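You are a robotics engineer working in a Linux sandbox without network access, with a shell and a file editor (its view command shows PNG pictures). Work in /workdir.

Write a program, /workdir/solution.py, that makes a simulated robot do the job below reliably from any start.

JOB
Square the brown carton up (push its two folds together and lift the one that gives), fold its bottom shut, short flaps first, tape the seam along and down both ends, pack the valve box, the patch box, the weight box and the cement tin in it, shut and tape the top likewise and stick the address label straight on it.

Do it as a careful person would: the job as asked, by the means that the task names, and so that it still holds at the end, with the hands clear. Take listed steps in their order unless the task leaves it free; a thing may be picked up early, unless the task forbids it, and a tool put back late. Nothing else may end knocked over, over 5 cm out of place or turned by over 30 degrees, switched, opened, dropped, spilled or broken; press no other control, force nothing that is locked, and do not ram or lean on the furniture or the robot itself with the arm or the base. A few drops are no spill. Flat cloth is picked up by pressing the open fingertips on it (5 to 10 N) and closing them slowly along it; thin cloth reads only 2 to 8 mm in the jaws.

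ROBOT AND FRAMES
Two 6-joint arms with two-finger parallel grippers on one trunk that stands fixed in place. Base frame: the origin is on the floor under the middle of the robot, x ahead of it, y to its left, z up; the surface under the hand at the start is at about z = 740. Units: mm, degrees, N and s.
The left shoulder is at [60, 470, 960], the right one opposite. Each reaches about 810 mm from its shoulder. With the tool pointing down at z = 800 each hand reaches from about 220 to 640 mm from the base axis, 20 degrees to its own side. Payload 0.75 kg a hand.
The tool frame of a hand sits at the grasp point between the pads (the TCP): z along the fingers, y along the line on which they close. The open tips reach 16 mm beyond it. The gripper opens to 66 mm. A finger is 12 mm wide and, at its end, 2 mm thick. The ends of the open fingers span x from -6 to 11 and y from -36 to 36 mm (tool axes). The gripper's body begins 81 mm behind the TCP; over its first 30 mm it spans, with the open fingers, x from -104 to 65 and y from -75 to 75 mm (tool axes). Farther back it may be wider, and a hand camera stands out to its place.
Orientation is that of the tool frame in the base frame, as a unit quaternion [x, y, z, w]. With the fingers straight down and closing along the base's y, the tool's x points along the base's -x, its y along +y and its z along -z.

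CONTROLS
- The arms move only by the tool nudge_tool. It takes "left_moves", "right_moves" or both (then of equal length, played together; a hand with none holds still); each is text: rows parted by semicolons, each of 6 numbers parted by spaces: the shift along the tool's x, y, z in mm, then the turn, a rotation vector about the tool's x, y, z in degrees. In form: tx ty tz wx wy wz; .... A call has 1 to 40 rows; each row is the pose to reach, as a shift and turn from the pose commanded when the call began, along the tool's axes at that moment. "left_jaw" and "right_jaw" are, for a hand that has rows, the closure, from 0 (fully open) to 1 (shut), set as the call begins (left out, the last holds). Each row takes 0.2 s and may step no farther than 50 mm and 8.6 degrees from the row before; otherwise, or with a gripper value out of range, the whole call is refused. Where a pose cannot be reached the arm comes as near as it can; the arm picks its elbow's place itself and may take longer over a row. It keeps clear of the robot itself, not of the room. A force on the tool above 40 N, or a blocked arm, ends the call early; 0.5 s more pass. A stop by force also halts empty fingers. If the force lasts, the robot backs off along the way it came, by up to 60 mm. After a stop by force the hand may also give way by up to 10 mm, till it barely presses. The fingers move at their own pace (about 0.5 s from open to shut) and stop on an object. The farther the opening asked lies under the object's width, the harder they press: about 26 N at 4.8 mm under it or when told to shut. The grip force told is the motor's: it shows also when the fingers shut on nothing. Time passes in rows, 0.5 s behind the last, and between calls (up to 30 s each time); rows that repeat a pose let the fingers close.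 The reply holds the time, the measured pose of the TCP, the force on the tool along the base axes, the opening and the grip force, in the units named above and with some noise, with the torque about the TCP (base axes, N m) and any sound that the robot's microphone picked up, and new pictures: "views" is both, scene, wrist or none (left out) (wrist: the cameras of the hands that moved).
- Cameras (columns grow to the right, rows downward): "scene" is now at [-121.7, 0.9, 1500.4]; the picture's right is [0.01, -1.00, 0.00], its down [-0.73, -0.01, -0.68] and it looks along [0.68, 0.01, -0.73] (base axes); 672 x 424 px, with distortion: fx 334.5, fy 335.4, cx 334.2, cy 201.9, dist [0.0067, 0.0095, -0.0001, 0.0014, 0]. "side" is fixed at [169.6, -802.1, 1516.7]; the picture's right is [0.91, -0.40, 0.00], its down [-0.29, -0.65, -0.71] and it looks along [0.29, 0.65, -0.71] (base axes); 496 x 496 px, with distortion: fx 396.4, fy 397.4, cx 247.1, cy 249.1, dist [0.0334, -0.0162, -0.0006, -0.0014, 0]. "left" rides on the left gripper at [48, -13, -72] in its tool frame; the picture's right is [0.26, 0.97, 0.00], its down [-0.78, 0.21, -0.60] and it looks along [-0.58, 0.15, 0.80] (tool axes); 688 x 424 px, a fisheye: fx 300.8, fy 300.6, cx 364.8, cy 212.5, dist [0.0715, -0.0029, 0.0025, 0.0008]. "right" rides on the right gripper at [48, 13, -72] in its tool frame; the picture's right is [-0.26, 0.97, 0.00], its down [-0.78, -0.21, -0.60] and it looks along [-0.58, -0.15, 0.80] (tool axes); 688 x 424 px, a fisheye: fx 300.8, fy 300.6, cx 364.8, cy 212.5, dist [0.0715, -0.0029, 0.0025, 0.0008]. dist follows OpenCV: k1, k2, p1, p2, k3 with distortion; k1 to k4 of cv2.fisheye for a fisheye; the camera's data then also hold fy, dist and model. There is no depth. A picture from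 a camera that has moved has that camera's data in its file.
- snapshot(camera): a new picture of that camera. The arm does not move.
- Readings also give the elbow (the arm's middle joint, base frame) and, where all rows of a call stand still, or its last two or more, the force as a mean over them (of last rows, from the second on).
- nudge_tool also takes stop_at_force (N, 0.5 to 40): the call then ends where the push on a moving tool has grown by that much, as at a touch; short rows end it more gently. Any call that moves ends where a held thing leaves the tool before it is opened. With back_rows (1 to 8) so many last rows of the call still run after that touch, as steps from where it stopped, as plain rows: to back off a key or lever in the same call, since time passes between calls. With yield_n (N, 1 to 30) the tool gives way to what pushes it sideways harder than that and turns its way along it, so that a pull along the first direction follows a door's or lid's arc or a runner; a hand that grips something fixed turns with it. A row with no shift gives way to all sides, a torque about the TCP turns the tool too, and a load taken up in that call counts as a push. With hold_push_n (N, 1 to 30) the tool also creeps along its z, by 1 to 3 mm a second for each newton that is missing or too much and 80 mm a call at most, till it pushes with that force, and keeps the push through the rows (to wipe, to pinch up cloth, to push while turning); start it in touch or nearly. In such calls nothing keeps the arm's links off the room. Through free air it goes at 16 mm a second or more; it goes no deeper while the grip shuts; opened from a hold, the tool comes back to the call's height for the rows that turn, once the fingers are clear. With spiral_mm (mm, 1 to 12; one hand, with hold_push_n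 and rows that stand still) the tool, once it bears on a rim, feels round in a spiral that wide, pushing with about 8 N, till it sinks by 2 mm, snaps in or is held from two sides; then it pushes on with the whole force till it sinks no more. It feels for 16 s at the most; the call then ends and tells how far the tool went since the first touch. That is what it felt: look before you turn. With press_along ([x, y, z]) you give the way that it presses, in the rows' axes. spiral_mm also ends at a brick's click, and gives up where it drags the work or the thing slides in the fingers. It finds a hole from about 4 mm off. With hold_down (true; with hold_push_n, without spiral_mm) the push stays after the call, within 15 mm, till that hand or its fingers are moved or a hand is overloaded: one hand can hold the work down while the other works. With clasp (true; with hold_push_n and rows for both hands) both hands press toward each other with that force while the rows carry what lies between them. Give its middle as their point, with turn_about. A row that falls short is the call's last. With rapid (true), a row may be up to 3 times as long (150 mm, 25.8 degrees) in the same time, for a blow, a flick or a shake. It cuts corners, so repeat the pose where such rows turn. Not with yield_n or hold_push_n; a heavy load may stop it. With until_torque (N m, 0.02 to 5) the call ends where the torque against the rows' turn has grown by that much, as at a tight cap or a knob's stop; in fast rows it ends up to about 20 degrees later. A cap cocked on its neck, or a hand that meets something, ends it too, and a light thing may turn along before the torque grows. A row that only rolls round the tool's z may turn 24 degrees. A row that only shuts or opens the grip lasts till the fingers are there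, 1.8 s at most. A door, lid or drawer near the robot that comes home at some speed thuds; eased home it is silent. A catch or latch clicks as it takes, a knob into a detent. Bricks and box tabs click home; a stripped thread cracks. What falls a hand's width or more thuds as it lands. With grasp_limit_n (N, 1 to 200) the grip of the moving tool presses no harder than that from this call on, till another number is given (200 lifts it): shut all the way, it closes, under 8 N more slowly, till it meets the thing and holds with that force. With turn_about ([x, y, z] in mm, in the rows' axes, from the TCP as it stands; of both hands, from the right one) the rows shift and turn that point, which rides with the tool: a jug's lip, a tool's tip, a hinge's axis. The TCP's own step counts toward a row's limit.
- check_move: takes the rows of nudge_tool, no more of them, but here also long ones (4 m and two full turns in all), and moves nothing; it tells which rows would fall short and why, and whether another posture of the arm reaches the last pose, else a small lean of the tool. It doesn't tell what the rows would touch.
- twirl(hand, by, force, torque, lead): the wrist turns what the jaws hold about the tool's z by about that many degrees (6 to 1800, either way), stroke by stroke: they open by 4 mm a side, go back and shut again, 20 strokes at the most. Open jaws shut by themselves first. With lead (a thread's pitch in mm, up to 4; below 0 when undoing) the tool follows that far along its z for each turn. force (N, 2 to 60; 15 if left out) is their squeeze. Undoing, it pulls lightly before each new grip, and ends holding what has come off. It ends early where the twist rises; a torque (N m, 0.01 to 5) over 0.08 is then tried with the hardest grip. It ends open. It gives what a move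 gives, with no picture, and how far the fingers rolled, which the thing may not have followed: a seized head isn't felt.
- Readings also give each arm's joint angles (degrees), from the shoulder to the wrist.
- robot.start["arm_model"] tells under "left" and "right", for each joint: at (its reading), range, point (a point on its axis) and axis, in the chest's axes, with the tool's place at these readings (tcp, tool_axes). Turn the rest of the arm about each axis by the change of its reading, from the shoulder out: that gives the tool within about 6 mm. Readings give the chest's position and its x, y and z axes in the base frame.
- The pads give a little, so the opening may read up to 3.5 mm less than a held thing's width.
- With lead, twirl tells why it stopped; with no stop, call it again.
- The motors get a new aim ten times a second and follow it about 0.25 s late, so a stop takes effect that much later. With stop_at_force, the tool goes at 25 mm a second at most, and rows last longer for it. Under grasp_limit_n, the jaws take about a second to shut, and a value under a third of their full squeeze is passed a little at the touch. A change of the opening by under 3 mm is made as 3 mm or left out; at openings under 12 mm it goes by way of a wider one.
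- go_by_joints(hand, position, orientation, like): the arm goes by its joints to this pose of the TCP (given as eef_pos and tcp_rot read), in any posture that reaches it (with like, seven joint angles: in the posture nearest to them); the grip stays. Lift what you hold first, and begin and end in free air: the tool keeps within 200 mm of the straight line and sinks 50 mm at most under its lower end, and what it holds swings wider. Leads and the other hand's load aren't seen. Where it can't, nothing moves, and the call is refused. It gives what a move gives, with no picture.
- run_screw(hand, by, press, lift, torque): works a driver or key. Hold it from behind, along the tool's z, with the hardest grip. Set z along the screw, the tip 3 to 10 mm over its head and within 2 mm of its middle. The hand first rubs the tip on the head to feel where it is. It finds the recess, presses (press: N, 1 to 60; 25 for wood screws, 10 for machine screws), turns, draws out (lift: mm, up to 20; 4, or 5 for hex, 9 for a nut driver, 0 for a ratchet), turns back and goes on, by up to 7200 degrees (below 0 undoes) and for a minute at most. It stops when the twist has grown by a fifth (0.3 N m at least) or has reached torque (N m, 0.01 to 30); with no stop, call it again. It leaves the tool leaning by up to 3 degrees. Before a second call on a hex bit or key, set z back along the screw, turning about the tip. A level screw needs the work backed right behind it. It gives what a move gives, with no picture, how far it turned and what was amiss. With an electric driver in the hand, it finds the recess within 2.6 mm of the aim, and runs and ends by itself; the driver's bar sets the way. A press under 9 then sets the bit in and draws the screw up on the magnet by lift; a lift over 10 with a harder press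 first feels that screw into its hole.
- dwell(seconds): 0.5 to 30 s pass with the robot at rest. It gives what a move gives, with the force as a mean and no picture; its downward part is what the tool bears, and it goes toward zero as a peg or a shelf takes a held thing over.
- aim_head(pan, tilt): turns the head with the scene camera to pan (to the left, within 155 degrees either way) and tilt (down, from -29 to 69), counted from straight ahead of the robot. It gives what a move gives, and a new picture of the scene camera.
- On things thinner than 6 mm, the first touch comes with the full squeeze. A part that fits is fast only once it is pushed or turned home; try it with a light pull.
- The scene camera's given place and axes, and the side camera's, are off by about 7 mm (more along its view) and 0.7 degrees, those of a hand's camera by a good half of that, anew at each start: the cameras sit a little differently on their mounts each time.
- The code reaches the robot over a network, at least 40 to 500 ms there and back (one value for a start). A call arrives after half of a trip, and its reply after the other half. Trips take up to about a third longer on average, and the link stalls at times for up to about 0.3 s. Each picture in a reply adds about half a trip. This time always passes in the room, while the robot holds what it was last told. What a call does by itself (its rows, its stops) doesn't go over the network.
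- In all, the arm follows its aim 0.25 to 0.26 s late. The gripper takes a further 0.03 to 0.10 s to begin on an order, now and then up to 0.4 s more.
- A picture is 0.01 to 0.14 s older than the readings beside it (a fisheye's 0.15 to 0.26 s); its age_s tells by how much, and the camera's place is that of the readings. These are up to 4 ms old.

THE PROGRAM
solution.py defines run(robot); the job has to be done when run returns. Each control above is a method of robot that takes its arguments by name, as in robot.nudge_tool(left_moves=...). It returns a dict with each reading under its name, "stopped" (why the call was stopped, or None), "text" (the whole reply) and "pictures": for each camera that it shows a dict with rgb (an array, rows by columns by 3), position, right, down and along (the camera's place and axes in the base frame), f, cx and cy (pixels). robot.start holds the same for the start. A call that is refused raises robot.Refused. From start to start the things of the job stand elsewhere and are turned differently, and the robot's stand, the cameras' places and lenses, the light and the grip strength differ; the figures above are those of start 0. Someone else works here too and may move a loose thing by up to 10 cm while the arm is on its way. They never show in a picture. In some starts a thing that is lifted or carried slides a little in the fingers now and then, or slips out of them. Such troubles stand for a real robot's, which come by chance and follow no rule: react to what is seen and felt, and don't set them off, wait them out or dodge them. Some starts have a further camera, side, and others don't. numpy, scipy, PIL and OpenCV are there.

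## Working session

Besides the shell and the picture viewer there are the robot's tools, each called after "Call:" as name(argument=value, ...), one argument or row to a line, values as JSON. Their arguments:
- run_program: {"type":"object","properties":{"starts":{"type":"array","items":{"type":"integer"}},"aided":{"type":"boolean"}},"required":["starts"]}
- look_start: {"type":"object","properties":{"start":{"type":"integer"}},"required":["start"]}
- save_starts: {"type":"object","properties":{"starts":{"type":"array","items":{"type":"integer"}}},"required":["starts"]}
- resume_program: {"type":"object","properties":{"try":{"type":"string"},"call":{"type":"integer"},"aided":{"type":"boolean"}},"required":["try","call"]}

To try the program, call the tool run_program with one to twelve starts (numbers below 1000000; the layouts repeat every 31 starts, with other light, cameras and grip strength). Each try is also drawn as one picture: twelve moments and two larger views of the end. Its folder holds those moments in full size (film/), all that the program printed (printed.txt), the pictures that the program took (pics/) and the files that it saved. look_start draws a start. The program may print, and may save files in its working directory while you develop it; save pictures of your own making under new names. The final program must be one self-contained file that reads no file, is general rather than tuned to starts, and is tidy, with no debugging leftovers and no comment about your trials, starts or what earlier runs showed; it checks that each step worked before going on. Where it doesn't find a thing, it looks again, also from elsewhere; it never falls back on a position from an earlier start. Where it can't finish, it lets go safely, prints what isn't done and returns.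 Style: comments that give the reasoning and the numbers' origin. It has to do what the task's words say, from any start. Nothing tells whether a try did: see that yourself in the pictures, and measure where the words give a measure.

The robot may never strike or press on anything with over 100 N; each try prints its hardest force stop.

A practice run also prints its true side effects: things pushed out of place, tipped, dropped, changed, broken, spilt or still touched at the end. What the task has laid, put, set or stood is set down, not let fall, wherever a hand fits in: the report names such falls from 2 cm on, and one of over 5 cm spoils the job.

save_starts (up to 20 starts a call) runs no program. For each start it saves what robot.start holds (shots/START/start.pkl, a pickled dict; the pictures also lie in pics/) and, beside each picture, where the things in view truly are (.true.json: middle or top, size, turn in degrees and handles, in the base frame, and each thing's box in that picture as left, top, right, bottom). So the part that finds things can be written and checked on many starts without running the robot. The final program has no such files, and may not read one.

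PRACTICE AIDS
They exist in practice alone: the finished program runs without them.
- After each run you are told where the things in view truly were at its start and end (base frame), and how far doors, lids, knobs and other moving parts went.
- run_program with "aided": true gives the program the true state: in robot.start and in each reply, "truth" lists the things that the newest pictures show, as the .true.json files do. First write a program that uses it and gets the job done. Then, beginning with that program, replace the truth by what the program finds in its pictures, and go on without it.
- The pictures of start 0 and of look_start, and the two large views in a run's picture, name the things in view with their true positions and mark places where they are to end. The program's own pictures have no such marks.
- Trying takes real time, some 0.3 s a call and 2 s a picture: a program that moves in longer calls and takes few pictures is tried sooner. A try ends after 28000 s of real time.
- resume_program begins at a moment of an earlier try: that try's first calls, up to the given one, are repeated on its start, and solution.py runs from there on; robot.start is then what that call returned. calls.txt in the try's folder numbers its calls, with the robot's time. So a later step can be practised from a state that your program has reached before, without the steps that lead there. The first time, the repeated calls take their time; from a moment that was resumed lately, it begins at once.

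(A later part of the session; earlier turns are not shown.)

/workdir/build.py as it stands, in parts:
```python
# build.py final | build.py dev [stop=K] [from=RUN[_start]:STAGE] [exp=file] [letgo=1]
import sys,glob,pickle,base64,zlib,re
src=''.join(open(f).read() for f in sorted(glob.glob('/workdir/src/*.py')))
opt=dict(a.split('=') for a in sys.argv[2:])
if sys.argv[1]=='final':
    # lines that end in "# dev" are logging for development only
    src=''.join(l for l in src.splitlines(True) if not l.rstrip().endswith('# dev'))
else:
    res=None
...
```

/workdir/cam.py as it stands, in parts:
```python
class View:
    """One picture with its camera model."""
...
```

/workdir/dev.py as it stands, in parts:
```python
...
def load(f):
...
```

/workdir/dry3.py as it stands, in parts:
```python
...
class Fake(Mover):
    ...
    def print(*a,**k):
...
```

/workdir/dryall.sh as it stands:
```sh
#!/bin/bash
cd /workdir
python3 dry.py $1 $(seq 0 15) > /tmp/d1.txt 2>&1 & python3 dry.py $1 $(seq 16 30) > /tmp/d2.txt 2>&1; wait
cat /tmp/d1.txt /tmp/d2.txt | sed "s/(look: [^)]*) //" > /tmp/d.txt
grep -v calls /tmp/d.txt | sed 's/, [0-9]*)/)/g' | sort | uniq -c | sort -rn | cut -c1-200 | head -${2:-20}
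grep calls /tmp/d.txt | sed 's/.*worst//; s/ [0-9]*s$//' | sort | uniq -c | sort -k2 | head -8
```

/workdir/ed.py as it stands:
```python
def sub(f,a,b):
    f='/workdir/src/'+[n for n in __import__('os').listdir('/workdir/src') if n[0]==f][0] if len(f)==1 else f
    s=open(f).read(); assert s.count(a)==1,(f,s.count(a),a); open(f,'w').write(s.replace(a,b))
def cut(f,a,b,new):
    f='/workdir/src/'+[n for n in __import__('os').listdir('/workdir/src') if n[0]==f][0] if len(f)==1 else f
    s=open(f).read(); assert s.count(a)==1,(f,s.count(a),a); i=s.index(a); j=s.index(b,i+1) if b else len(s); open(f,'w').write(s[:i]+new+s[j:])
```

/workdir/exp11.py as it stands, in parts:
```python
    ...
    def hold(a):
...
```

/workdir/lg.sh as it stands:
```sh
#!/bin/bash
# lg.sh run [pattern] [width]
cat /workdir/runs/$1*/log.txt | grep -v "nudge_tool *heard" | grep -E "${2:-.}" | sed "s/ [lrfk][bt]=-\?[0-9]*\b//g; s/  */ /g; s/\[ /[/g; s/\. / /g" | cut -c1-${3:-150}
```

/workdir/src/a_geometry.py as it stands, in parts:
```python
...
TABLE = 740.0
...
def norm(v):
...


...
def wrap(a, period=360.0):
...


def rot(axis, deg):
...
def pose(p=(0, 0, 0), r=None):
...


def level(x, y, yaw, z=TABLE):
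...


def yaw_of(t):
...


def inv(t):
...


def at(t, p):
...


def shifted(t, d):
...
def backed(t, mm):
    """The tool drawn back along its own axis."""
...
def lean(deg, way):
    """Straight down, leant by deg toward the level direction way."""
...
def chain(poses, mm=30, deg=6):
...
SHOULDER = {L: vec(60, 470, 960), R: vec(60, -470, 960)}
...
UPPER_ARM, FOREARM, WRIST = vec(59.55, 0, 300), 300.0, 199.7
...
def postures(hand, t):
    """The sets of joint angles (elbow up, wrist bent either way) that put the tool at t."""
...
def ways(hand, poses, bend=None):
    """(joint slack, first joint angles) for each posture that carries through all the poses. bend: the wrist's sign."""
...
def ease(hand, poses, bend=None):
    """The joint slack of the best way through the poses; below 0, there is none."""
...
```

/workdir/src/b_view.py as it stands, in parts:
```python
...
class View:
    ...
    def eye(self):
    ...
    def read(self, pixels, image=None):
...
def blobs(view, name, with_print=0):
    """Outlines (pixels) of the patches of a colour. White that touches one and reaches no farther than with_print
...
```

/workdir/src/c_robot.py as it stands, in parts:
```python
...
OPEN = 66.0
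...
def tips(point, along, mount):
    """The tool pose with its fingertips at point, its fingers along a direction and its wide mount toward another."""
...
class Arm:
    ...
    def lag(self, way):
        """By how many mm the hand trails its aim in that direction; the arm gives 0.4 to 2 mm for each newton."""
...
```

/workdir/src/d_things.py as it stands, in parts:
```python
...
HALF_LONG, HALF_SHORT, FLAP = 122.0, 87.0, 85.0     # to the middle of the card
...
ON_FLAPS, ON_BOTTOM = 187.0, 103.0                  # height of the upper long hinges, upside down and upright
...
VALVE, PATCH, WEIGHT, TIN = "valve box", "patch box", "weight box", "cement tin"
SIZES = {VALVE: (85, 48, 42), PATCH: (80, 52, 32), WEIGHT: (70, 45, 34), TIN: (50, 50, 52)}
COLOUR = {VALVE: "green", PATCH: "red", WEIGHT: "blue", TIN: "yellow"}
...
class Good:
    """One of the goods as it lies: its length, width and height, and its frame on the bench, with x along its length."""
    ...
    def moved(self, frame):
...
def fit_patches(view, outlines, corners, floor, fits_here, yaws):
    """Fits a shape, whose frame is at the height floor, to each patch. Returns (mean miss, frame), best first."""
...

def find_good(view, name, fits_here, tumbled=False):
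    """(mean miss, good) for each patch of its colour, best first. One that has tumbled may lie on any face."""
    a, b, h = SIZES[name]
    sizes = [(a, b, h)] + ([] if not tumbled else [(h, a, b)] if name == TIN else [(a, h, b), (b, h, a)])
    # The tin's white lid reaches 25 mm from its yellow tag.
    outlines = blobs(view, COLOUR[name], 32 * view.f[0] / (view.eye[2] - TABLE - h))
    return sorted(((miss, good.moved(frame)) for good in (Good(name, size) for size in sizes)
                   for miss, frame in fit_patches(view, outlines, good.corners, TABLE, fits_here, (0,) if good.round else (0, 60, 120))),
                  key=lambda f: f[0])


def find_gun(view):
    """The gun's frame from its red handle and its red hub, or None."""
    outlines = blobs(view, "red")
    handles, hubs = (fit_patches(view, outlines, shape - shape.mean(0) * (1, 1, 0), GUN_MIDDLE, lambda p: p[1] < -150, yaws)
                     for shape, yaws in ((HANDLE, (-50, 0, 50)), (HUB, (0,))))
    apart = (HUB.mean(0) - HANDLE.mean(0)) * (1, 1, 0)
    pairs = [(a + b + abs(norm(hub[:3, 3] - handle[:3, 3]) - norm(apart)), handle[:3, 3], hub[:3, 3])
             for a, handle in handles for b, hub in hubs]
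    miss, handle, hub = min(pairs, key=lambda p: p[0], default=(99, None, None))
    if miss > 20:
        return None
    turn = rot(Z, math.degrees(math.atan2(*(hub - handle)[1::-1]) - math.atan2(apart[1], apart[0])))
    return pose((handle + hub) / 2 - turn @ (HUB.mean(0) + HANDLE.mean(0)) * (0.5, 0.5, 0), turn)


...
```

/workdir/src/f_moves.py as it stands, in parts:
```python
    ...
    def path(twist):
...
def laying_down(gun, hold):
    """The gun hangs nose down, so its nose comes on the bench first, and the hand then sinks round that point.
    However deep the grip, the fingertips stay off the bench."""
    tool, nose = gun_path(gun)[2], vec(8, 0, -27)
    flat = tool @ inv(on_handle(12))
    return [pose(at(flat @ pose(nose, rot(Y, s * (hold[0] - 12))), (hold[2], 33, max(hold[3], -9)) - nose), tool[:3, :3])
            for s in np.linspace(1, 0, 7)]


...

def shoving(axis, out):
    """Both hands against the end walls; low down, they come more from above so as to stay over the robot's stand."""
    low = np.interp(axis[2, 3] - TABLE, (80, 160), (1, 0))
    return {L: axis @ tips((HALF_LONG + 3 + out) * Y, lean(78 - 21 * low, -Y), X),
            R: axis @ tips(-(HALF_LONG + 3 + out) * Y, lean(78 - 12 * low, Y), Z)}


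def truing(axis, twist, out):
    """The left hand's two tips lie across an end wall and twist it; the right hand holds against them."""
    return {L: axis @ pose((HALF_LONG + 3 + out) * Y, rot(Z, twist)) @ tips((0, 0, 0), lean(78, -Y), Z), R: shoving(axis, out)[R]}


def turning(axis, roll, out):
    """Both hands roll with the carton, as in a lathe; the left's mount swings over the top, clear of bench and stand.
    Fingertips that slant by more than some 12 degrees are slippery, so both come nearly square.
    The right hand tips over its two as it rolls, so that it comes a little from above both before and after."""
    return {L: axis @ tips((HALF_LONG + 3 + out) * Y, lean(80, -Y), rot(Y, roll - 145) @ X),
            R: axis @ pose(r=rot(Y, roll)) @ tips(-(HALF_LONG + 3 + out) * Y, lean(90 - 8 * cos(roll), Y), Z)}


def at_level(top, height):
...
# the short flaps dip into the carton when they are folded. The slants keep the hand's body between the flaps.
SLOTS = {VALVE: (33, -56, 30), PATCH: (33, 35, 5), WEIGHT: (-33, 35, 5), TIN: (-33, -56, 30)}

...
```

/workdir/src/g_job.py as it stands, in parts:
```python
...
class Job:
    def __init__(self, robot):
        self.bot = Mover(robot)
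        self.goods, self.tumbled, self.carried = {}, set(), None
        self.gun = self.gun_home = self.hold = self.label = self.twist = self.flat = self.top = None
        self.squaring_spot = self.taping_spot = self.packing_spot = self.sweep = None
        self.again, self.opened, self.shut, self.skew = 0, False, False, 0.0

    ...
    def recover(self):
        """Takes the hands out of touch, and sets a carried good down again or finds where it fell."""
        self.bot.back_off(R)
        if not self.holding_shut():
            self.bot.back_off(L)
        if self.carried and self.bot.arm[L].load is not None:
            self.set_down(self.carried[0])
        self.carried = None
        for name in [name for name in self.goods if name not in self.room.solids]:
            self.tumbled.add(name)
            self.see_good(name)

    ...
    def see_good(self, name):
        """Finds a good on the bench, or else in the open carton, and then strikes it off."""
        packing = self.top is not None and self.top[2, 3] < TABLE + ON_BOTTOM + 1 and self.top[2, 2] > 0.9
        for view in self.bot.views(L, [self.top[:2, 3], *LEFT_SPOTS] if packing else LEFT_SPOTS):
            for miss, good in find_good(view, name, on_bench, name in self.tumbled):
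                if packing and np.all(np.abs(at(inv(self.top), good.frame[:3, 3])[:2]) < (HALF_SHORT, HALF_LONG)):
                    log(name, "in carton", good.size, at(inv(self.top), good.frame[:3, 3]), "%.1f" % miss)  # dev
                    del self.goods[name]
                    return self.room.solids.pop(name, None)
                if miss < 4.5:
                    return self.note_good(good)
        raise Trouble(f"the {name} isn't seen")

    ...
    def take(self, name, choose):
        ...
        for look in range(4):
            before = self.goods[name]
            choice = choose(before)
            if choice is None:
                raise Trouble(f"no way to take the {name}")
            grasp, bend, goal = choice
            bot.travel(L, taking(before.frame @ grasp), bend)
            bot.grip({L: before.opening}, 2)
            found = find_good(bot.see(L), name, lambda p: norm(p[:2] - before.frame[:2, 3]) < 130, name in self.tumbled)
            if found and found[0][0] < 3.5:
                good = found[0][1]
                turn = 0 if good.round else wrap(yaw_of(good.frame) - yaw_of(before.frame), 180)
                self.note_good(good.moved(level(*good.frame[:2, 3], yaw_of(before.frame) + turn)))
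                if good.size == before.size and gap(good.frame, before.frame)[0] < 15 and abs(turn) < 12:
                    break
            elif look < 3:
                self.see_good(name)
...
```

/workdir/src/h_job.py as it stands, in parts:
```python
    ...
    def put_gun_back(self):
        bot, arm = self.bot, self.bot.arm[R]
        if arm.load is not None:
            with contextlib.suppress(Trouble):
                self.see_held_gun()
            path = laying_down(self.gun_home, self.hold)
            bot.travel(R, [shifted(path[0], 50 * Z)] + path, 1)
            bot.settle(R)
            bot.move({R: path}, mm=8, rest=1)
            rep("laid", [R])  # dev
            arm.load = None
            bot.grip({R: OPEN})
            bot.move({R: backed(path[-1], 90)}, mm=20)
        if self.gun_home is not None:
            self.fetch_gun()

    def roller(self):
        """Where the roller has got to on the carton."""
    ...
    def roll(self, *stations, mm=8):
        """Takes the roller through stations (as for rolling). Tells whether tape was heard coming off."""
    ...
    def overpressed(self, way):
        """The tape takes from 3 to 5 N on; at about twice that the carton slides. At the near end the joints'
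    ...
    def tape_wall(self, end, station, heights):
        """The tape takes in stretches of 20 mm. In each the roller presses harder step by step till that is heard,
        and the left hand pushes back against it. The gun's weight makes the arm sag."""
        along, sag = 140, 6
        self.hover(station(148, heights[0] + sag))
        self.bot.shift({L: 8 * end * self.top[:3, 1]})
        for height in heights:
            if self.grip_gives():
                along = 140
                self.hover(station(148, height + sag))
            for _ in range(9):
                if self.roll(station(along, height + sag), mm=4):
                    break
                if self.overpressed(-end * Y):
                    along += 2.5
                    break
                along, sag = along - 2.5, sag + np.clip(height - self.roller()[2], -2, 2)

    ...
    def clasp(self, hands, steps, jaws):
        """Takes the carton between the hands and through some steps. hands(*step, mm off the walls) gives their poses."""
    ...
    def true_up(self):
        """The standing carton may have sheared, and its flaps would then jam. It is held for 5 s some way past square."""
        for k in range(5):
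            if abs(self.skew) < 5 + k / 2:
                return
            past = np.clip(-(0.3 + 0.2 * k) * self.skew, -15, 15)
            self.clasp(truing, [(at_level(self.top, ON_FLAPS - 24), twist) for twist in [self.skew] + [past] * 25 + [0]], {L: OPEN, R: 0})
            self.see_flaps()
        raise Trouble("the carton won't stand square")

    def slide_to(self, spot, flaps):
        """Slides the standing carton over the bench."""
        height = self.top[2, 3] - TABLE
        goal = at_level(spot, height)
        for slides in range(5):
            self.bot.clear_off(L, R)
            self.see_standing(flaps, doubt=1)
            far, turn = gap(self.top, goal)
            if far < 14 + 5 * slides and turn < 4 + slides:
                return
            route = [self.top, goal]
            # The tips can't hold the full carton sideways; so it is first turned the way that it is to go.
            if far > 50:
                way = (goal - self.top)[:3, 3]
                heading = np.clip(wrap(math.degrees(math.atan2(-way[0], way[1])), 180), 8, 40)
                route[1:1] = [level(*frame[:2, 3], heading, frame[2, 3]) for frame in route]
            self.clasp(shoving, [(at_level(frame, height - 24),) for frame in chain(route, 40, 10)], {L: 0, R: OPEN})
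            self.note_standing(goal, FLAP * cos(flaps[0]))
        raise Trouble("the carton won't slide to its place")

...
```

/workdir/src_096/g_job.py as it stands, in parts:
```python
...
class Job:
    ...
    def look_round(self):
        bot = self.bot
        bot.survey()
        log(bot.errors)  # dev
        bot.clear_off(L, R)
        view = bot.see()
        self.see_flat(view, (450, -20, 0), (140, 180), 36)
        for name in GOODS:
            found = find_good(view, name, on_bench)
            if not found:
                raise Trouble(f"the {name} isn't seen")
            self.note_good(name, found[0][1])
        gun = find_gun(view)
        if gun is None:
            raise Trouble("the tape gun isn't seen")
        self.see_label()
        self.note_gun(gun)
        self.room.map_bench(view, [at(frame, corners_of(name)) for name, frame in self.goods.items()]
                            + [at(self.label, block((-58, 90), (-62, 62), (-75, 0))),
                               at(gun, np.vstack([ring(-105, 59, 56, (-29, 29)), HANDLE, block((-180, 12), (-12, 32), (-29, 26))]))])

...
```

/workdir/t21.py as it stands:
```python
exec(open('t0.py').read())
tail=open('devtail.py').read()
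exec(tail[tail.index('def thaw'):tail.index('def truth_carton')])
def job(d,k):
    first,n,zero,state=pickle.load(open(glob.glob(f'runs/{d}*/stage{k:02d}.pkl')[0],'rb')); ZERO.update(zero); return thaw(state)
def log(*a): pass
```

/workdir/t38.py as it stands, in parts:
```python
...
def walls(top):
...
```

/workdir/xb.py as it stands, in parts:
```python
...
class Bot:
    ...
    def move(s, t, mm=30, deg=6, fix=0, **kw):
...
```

View /workdir/v/a.png

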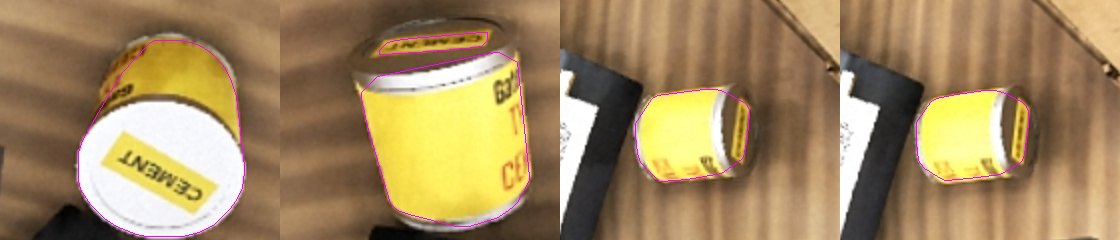

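```bash
cd /workdir; cat > e10.py <<'EOF'
from ed import *
cut('d','def find_good','def find_gun','''def find_good(view, name, fits_here):
    """(mean miss, good) for each patch of its colour and each face that it may lie on, best first. It is only
    taken to have tumbled where that fits clearly better."""
    a, b, h = SIZES[name]
    # The tin's white lid reaches 25 mm from its yellow tag. Lying, its ends mirror the bench, and 8 mm of it don't show.
    outlines, found = blobs(view, COLOUR[name], 32 * view.f[0] / (view.eye[2] - TABLE - h)), []
    for k, size in enumerate([(a, b, h)] + ([(h - 8, a - 1, b - 1)] if name == TIN else [(a, h, b), (b, h, a)])):
        good = Good(name, size)
        fits = fit_patches(view, outlines, good.corners, TABLE, fits_here, (0,) if good.round else (0, 60, 120))
        found += [(miss + 0.7 * (k > 0), good.moved(frame)) for miss, frame in fits]
    return sorted(found, key=lambda f: f[0])


''')
sub('g','self.goods, self.tumbled, self.carried = {}, set(), None','self.goods, self.carried = {}, None')
sub('g','''            self.tumbled.add(name)
''','')
sub('g','find_good(view, name, on_bench, name in self.tumbled)','find_good(view, name, on_bench)')
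sub('g',' < 130, name in self.tumbled)',' < 130)')
EOF
python3 e10.py; cat > t45.py <<'EOF'
exec(open('t21.py').read())
import re
n=0
for d in sorted(glob.glob('runs/11[23]_*')+glob.glob('runs/10[46]_*')):
    out=[]
    for l in open(d+'/log.txt'):
        m=re.match(r'#(\d+) (cement tin|\w+ box) \(',l)
        if m and glob.glob(f'{d}/s{int(m[1]):03d}_*.pkl'):
            f=glob.glob(f'{d}/s{int(m[1]):03d}_*.pkl')[0]; w,cast,arms=pickle.load(open(f,'rb'))
            v=View.__new__(View); vars(v).update(w); v.rgb=cv2.imread(f[:-3]+'png')[:,:,::-1].copy()
            r,g,b=np.moveaxis(np.log(v.rgb.astype(np.float32)+4),2,0); v.tone=np.dstack([r-g,g-b,(r+g+b)/3])-cast
            t=pickle.load(open(f'{d}/truth{int(m[1]):03d}.pkl','rb')).get(m[2])
            if not t: continue
            F=find_good(v,m[2],lambda p:norm(p[:2]-t['centre'][:2])<60); n+=1
            if F and (F[0][1].size!=SIZES[m[2]] or t['tilt']>20):
                out.append('%s %s %s tilt%d %s %.1f (std %.1f) yaw %d/%d'%(m[1],f.split('_')[-1][0],m[2][:5],t['tilt'],F[0][1].size,F[0][0],min(x for x,g in F if g.size==SIZES[m[2]]),yaw_of(F[0][1].frame),t['yaw']))
    if out: print(d[5:],'\n   '.join(out))
print(n)
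EOF
python3 t45.py
```

```text
104_start13 34 s valve tilt0 (48, 42, 85) 1.7 (std 3.0) yaw 2/6
104_start17 36 s patch tilt0 (80, 32, 52) 3.1 (std 3.7) yaw -56/121
104_start2 333 s valve tilt0 (48, 42, 85) 2.1 (std 2.7) yaw 52/44
   365 s valve tilt0 (48, 42, 85) 2.1 (std 2.7) yaw 51/44
   370 s valve tilt0 (48, 42, 85) 2.0 (std 2.8) yaw 51/44
104_start4 433 l cemen tilt0 (44, 49, 49) 2.3 (std 2.6) yaw 108/84
106_start0 36 s patch tilt0 (80, 32, 52) 3.5 (std 3.5) yaw -33/-21
106_start22 407 l weigh tilt0 (45, 34, 70) 1.8 (std 2.0) yaw -10/-9
112_start11 40 s valve tilt0 (48, 42, 85) 2.1 (std 2.1) yaw -8/-4
   42 s patch tilt0 (80, 32, 52) 3.2 (std 3.3) yaw 97/102
112_start6 40 s valve tilt0 (48, 42, 85) 1.7 (std 2.6) yaw 7/-166
112_start7 40 s valve tilt0 (48, 42, 85) 2.4 (std 2.6) yaw -2/5
   353 l weigh tilt0 (45, 34, 70) 1.6 (std 2.0) yaw 3/-177
113_start12 42 s patch tilt0 (52, 32, 80) 2.7 (std 3.3) yaw 117/-150
113_start14 66 s patch tilt0 (80, 32, 52) 4.0 (std 4.0) yaw -43/-40
113_start3 42 s patch tilt0 (80, 32, 52) 3.5 (std 3.5) yaw -56/-58
   357 s valve tilt0 (48, 42, 85) 2.6 (std 2.8) yaw 54/-134
   362 s valve tilt0 (48, 42, 85) 2.6 (std 2.9) yaw 53/-134
   367 s valve tilt0 (48, 42, 85) 2.6 (std 2.8) yaw 53/-134
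   383 s valve tilt0 (48, 42, 85) 2.5 (std 2.7) yaw 55/-132
   395 s valve tilt0 (48, 42, 85) 2.5 (std 2.6) yaw 55/-132
113_start6 40 s valve tilt0 (48, 42, 85) 1.8 (std 2.8) yaw 6/-166
   432 l cemen tilt90 (44, 49, 49) 2.3 (std 3.2) yaw -2/-93
   443 l cemen tilt90 (44, 49, 49) 2.0 (std 3.2) yaw 175/-93
   454 l cemen tilt90 (44, 49, 49) 2.0 (std 3.2) yaw 0/-93
   479 l cemen tilt90 (44, 49, 49) 2.0 (std 3.0) yaw -1/-92
   490 l cemen tilt90 (44, 49, 49) 2.1 (std 3.4) yaw -3/-92
   501 l cemen tilt90 (44, 49, 49) 2.1 (std 3.2) yaw -2/-92
251
```

```bash
cd /workdir; cat > e11.py <<'EOF'
from ed import *
cut('d','def find_good','def find_gun','''def find_good(view, name, fits_here):
    """(mean miss, good) for each patch of its colour and each face that it may lie on, best first.

    Where some print is missed, a wrong face fits better by up to 1.1 mm in a hand's picture and 2 mm in the head's."""
    a, b, h = SIZES[name]
    # The tin's white lid reaches 25 mm from its yellow tag. Lying, its ends mirror the bench, and 8 mm of it don't show.
    outlines = blobs(view, COLOUR[name], 32 * view.f[0] / (view.eye[2] - TABLE - h))
    sizes = [(a, b, h)] + ([(h - 8, a - 1, b - 1)] if name == TIN else [(a, h, b), (b, h, a)])
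    return sorted(((miss, good.moved(frame)) for good in (Good(name, size) for size in sizes)
                   for miss, frame in fit_patches(view, outlines, good.corners, TABLE, fits_here, (0,) if good.round else (0, 60, 120))),
                  key=lambda f: f[0] + (f[1].size != SIZES[name]) * (1.3 if view.fisheye else 2.2))


''')
# packing: the shorter boxes share the rows
sub('f','SLOTS = {VALVE: (33, -56, 30), PATCH: (33, 35, 5), WEIGHT: (-33, 35, 5), TIN: (-33, -56, 30)}',
 'SLOTS = {VALVE: (33, -58, 30), PATCH: (-33, 35, 5), WEIGHT: (33, 35, 5), TIN: (-33, -56, 30)}')
# laying the gun down
sub('f','''    However deep the grip, the fingertips stay off the bench."""''','''    The pads turn about a point some mm behind the TCP. However deep the grip, the fingertips stay off the bench."""''')
sub('f','(hold[2], 33, max(hold[3], -9))','(hold[2], 33, max(hold[3] + 4 * (1 - s), -9))')
sub('h','''            bot.move({R: path}, mm=8, rest=1)
''','''            for tool in path:
                bot.move({R: tool}, mm=8)
                if arm.lag(-Z) > 8:
                    break
''')
sub('h','bot.move({R: backed(path[-1], 90)}, mm=20)','bot.move({R: backed(arm.aim, 90)}, mm=20)')
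# shoving within reach
cut('f','def shoving','def truing','''def shoving(axis, out):
    """Both hands against the end walls. Low down, they come more from above so as to stay over the robot's stand;
    so does the right one where its wrist would be over 570 mm from the shoulder."""
    low = np.interp(axis[2, 3] - TABLE, (80, 160), (1, 0))

    def right(slant, out):
        return axis @ tips(-(HALF_LONG + 3 + out) * Y, lean(slant, Y), Z)

    slant = next((s for s in np.arange(78 - 12 * low, 45, -1) if norm(at(right(s, 18), -WRIST * Z) + 40 * Z - SHOULDER[R]) < 570), 45)
    return {L: axis @ tips((HALF_LONG + 3 + out) * Y, lean(78 - 21 * low, -Y), X), R: right(slant, out)}


''')
EOF
python3 e11.py; python3 t45.py | cut -c1-100; cat > t47.py <<'EOF'
exec(open('t21.py').read())
for x,y,yaw in ((378,-182,40),(400,-182,40),(414,-190,45),(425,-195,48),(345,-55,18)):
  for h in (163,79):
    a=level(x,y,yaw,TABLE+h); t=shoving(a,18)[R]; q=[q for q in postures(R,shifted(t,70*Z))]
    print(x,y,yaw,h,'slant %.0f'%math.degrees(math.acos(-t[2,2])),q and round(q[0][2]),round(ease(R,[shifted(t,70*Z),t])),end=' | ')
  print()
EOF
python3 t47.py; python3 t38.py | grep -v "opening 6\|opening 58"
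```

```text
113_start6 432 l cemen tilt90 (44, 49, 49) 1.6 (std 3.2) yaw -2/-93
   443 l cemen tilt90 (44, 49, 49) 1.3 (std 3.2) yaw 175/-93
   454 l cemen tilt90 (44, 49, 49) 1.3 (std 3.2) yaw 0/-93
   479 l cemen tilt90 (44, 49, 49) 1.3 (std 3.0) yaw -1/-92
   490 l cemen tilt90 (44, 49, 49) 1.4 (std 3.4) yaw -3/-92
   501 l cemen tilt90 (44, 49, 49) 1.4 (std 3.2) yaw -2/-92
251
378 -182 40 163 slant 78 61 6 | 378 -182 40 79 slant 66 66 12 | 
400 -182 40 163 slant 78 50 3 | 400 -182 40 79 slant 66 56 8 | 
414 -190 45 163 slant 45 37 6 | 414 -190 45 79 slant 45 49 12 | 
425 -195 48 163 slant 45 [] -99 | 425 -195 48 79 slant 45 33 4 | 
345 -55 18 163 slant 78 107 34 | 345 -55 18 79 slant 66 108 30 | 
valve box (85, 48, 42) slant 24
  opening 48 min hand [14.9 19.4 40.6 25.9] at z [829.5 859.5 789.5 789.5] good [20.5 67.5 69.7 15.3]
patch box (80, 52, 32) slant 0
  opening 52 min hand [14.9 16.6  7.7 59.1] at z [844.2 854.2 834.2 804.2] good [ 63.9  20.5  41.4 102.6]
weight box (70, 45, 34) slant 0
  opening 45 min hand [19.5 18.5  7.8 59. ] at z [852.6 852.6 832.6 802.6] good [ 23.6  67.3  46.3 107.2]
cement tin (50, 50, 52) slant 24
  opening 50 min hand [16.8 15.6 39.9 28.5] at z [855.4 835.4 795.4 795.4] good [67.8 20.6 86.1 35.4]
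```

```bash
cd /workdir; cat > e12.py <<'EOF'
from ed import *
cut('f','def shoving','def turning(','''def shoving(axis, out):
    """Both hands against the end walls; low down, they come more from above so as to stay over the robot's stand."""
    low = np.interp(axis[2, 3] - TABLE, (80, 160), (1, 0))
    return {L: axis @ tips((HALF_LONG + 3 + out) * Y, lean(78 - 21 * low, -Y), X),
            R: axis @ tips(-(HALF_LONG + 3 + out) * Y, lean(78 - 12 * low, Y), Z)}


def askew_for_reach(axis):
    """The least turn of the axis with which the right hand can come down beside the far end."""
    for turn in range(0, -15, -2):
        tool = shoving(axis @ pose(r=rot(Z, turn)), 18)[R]
        if ease(R, [shifted(tool, 70 * Z), tool]) > 2.5:
            break
    return pose(r=rot(Z, turn))


def truing(axis, twist, askew, out):
    """The left hand's two tips lie across an end wall and twist it; the right hand holds against them."""
    end = (HALF_LONG + 3 + out) * Y
    return {L: axis @ pose(end, rot(Z, twist)) @ tips((0, 0, 0), lean(78, -Y), Z),
            R: axis @ pose(-end) @ askew @ tips((0, 0, 0), lean(78, Y), Z)}


''')
sub('h','''            self.clasp(truing, [(at_level(self.top, ON_FLAPS - 24), twist) for twist in [self.skew] + [past] * 25 + [0]], {L: OPEN, R: 0})
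''','''            axis = at_level(self.top, ON_FLAPS - 24)
            self.clasp(truing, [(axis, twist, askew_for_reach(axis)) for twist in [self.skew] + [past] * 25 + [0]], {L: OPEN, R: 0})
''')
sub('h','''            route = [self.top, goal]
''','''            # Hands that come askew turn the carton as they clasp it.
            route = [self.top @ askew_for_reach(at_level(self.top, height - 24)), goal]
''')
sub('h','''                heading = np.clip(wrap(math.degrees(math.atan2(-way[0], way[1])), 180), 8, 40)
''','''                heading = np.clip(wrap(math.degrees(math.atan2(-way[0], way[1])), 180), 8, 40 + yaw_of(inv(self.top) @ route[0]))
''')
EOF
python3 e12.py; cat > t47.py <<'EOF'
exec(open('t21.py').read())
for x,y,yaw in ((378,-182,40),(400,-182,40),(414,-190,45),(425,-195,48),(430,-170,42),(345,-55,18)):
  for h in (163,79):
    a=level(x,y,yaw,TABLE+h); k=askew_for_reach(a); t=shoving(a@k,18)[R]; w=ways(R,[shifted(t,70*Z),t]); t2=truing(a,0,k,18)[R]
    print(x,y,yaw,h,'turn %.0f'%yaw_of(k),w and max(w,key=lambda o:o[0])[1].round(),round(ease(R,[shifted(t,70*Z),t])),h>100 and round(ease(R,[shifted(t2,70*Z),t2])),end=' | ')
  print()
EOF
python3 t47.py; ./lg.sh 113_start10 "standing|give" 100 | head -20
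```

```text
378 -182 40 163 turn 0 [   2.   48.   61.   63.  120. -121.] 6 6 | 378 -182 40 79 turn 0 [   3.   50.   66.   50.  108. -131.] 12 False | 
400 -182 40 163 turn 0 [   2.   54.   50.   66.  123. -115.] 3 3 | 400 -182 40 79 turn 0 [   3.   55.   56.   52.  112. -127.] 8 False | 
414 -190 45 163 turn -8 [  -0.   53.   51.   66.  122. -115.] 4 4 | 414 -190 45 79 turn -4 [   2.   60.   46.   52.  116. -123.] 3 False | 
425 -195 48 163 turn -12 [  -1.   55.   47.   67.  122. -113.] 4 1 | 425 -195 48 79 turn -10 [   1.   59.   48.   53.  114. -123.] 4 False | 
430 -170 42 163 turn -4 [   2.   61.   37.   71.  123. -107.] 3 0 | 430 -170 42 79 turn -6 [   3.   58.   50.   54.  111. -122.] 5 False | 
345 -55 18 163 turn 0 [  11.   23.  107.   77.   87. -131.] 34 34 | 345 -55 18 79 turn 0 [  13.   28.  108.   70.   76. -135.] 30 False | 
#151 standing [390.8 -163.7 39.1 -16.5 1.6 -0.9 2.7 -2.4] 0.54 K [388.5 -163.1 876.1] yaw 39.8 l_z -
#154 standing [391.1 -163.7 39.1 -16.4 1.6 -0.8 2.7 -2.2] 0.54 K [388.5 -163.1 876.1] yaw 39.8 l_z -
#160 give -3 5.1 [-7.6 16.4 5.5] [24.9 -3.1 -7.8]
#161 give -5 9.1 [-10.2 19.5 6.2] [25.7 -4.9 -7.4]
#168 standing [401 -185.8 41 -2.6 1.6 -1.3 3 -2.9] 0.53 K [398 -185.5 876 ] yaw 41.2 l_z 0.00 h_z -1
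#179 standing [400.6 -185.4 41.9 -3.5 58.9 73.8 -2.1 -1.9] 0.57 K [399.5 -183.3 876.1] yaw 42.1 l_z 
#221 standing [395.7 -181.3 39.8 -0.3 94.7 94.9 89.8 89.7] 0.58 K [395 -180.5 876.2] yaw 39.8 l_z -0
#309 standing [414.2 -190.8 45.5 -0.8 81.2 83.8 30.9 47.4] 0.50 K [412.7 -188.5 876.1] yaw 45.3 l_z 
#316 standing [414.4 -190.9 45.5 -0.9 81.1 84.3 92.3 84.3] 0.48 K [412.7 -188.5 876.1] yaw 45.3 l_z 
#331 standing [414.4 -190.9 45.6 -1 81.8 91.1 93.3 84.4] 0.49 K [412.7 -188.5 876 ] yaw 45.3 l_z 0.0
#344 standing [414.3 -191 45.4 -0.8 81.7 84.9 92.5 84.3] 0.47 K [412.7 -188.5 876 ] yaw 45.3 l_z 0.0
```

```bash
cd /workdir; cat > e13.py <<'EOF'
from ed import *
sub('h','''            # Hands that come askew turn the carton as they clasp it.
            route = [self.top @ askew_for_reach(at_level(self.top, height - 24)), goal]
''','''            route = [self.top, goal]
''')
sub('h','8, 40 + yaw_of(inv(self.top) @ route[0]))','8, 40)')
sub('h','''            self.clasp(shoving, [(at_level(frame, height - 24),) for frame in chain(route, 40, 10)], {L: 0, R: OPEN})
''','''            # Hands that come askew turn the carton as they clasp it.
            route = [axis @ askew_for_reach(axis) for axis in (at_level(frame, height - 24) for frame in route)]
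            self.clasp(shoving, [(axis,) for axis in chain(route, 40, 10)], {L: 0, R: OPEN})
''')
EOF
python3 e13.py; ./lg.sh 113_start10 "^#2[3-9][0-9] .* lag " 95 | awk '{printf "%s\n",$0}' | tail -22; cat > t48.py <<'EOF'
import re,glob,sys
# per taping: rips per wall cell and greatest lag; carton slide
for d in sorted(sum((glob.glob('/workdir/runs/%s_*'%a) for a in sys.argv[1:]),[])):
    out=[];cur={}
    for l in open(d+'/log.txt'):
        m=re.match(r'#\d+ \[\s*(\S+)\s+(\S+)\s+(\S+).*?\] lag \[\s*(\S+)\s+(\S+)\s+(\S+?)\s*\] at \[\s*(\S+)\s+(\S+)\s+(\S+?)\s*\](.*)',l)
        if m:
            a,h,p,lx,ly,lz,x,y,z=(float(v.rstrip(']')) for v in m.groups()[:9])
            if 110<abs(a)<=142 and (p>140 or p<20):
                k=('F' if a<0 else 'N')+('1' if z>-18 else '2' if z>-38 else '3'); r,mx=cur.get(k,(0,0)); cur[k]=(r+m[10].count('rip'),max(mx,ly*(1 if a>0 else -1)))
        if ' taped ' in l: out.append(' '.join('%s:%d/%.0f'%(k,*v) for k,v in cur.items())); cur={}
    print(d.split('/')[-1],' || '.join(out))
EOF
python3 t48.py 112 113
```

```text
#269 [35 0 90.] lag [-2 0.4 8.3] at [2.9 36.1 8.3] 21.8 rip rip
#270 [110 0 90.] lag [-0.1 -2.1 9 ] at [4.5 109.3 9.1] 21.8 rip rip
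#271 [146 20 55.] lag [-1.6 2.8 -4.8] at [-4.4 151.3 14.1] 21.8
#272 [148 -3 5 11 8.] lag [-2.2 -0.2 -5.6] at [-3.6 148.8 -12.4] 21.8
#277 [140 -3 5 11 8.] lag [0.5 1.4 -6.7] at [-0.3 140.8 -7.4] 21.8
#278 [137.5 -4.6 5 11 8 ] lag [0.9 0.8 -8 ] at [0.5 137.6 -9.8] 21.8
#279 [135 -3.8 5 11 8 ] lag [0.8 1.2 -7.6] at [0.4 135.5 -8.9] 21.8
#280 [132.5 -3.9 5 11 8 ] lag [1.1 0.5 -7.1] at [0.7 132.4 -8.7] 21.8
#281 [130 -4.2 5 11 8 ] lag [0.8 2.2 -6.5] at [1.5 131.8 -8.9] 21.8
#282 [127.5 -4.3 5 11 8 ] lag [-0.4 4.2 -5.3] at [1.3 131.6 -8.8] 21.8 rip
#283 [127.5 -23.3 5 11 8 ] lag [-1.4 4.4 -4.1] at [1.2 132 -27.1] 21.8
#284 [125 -24.2 5 11 8 ] lag [-1.8 6 -6.2] at [1.5 131.3 -30.6] 21.8 rip
#285 [125 -40.2 5 11 8 ] lag [-2.9 6.4 -1.9] at [-0.4 132 -43.6] 21.8
#286 [122.5 -40.6 5 11 8 ] lag [-2.5 7.8 -5.1] at [0.5 130.9 -46.9] 21.8
#287 [120 -38.6 5 11 8 ] lag [-3.3 9 -6.3] at [0.1 129.6 -46.3] 21.8
#288 [117.5 -36.6 5 11 8 ] lag [-2.6 7.6 -7.6] at [-0.3 125.7 -46 ] 21.8
#289 [115 -34.6 5 11 8 ] lag [-3.5 8.5 -8 ] at [-0.6 124.3 -44.7] 21.8
#290 [112.5 -33.8 5 11 8 ] lag [-3.5 7.6 -8.2] at [-1.2 120.7 -43.8] 21.8
#291 [110 -34.1 5 11 8 ] lag [-4.2 9 -7.4] at [-1.3 119.7 -43.5] 21.8
#292 [107.5 -34.6 5 11 8 ] lag [-2.7 7.1 -6.7] at [-0.6 115.1 -42.9] 21.8
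#293 [105 -35.7 5 11 8 ] lag [-3.3 8.4 -6.4] at [-0.5 113.9 -43.6] 21.8
#295 [160 110 70.] lag [-0.3 1.8 -5.4] at [-3.8 161.1 104.9] 21.8 snap
112_start10 
112_start11 F3:1/4 F2:1/6 F1:1/7 N1:1/5 N2:1/5 N3:1/5 || F3:1/5 F2:1/7 F1:1/8 N1:1/5 N2:1/6 N3:1/6
112_start3 
112_start6 
112_start7 F3:1/3 F2:1/3 F1:1/3 N1:1/4 N2:1/3 N3:1/6 || F3:1/4 F2:1/7 F1:1/6 N1:1/7 N2:1/7 N3:1/10
112_start9 F3:1/2 F2:1/4 F1:1/3 N1:1/4 N2:1/3 N3:1/3 || F3:1/3 F2:1/6 F1:1/5 N1:1/1 N2:1/2 N3:1/3
113_start10 F3:1/5 F2:1/4 F1:1/4 N1:1/4 N2:1/6 N3:0/9
113_start12 F3:1/4 F2:1/4 F1:1/4 N1:1/6 N2:1/6 N3:1/6 || F3:1/4 F2:1/7 F1:1/7 N1:1/3 N2:1/6 N3:1/8
113_start14 F3:1/3 F2:1/5 F1:1/4 N1:1/4 N2:1/4 N3:1/5 || F3:1/3 F2:1/6 F1:1/6 N1:1/4 N2:1/8 N3:1/10
113_start15 F3:1/5 F2:1/5 F1:1/4 N1:1/4 N2:1/3 N3:1/3 || F3:1/3 F2:1/5 F1:1/4 N1:1/6 N2:1/6 N3:1/8
113_start3 F3:1/5 F2:1/5 F1:1/5 N1:1/4 N2:1/4 N3:1/6 || F3:1/3 F2:1/6 F1:1/5 N1:1/5 N2:1/6 N3:1/6
113_start6 F3:1/4 F2:1/6 F1:1/6 N1:1/5 N2:1/6 N3:1/6 || F3:1/5 F2:1/7 F1:0/10 N1:1/6 N2:1/11 N3:1/9
```

```bash
cd /workdir; cat > e14.py <<'EOF'
from ed import *
sub('h','''        and the left hand pushes back against it. The gun's weight makes the arm sag."""
        along, sag = 140, 6
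''','''        and the left hand pushes back against it; it stops if the carton slides. The gun's weight makes the arm sag."""
        along, sag, wall = 140, 6, 131
''')
sub('h','''                if self.roll(station(along, height + sag), mm=4):
                    break
                if self.overpressed(-end * Y):
''','''                if self.roll(station(along, height + sag), mm=4):
                    wall = abs(self.roller()[1])
                    break
                if self.overpressed(-end * Y) or abs(self.roller()[1]) < wall - 5:
''')
EOF
python3 e14.py; ./dryall.sh 2>&1 | tail -8;  python3 build.py dev tries=3 letgo=1
```

```text
      4 again: no room to square the carton up [('make_room'), ('plan')]
      1 8 FAILED make room no room to square the carton up
     28  (0, 'left', ['fold_long', 'move'])
      2  (2, 'left', ['fold_long', 'move'])
      1  (36, 'left', ['<lambda>', 'back_off'])
2723 lines
```

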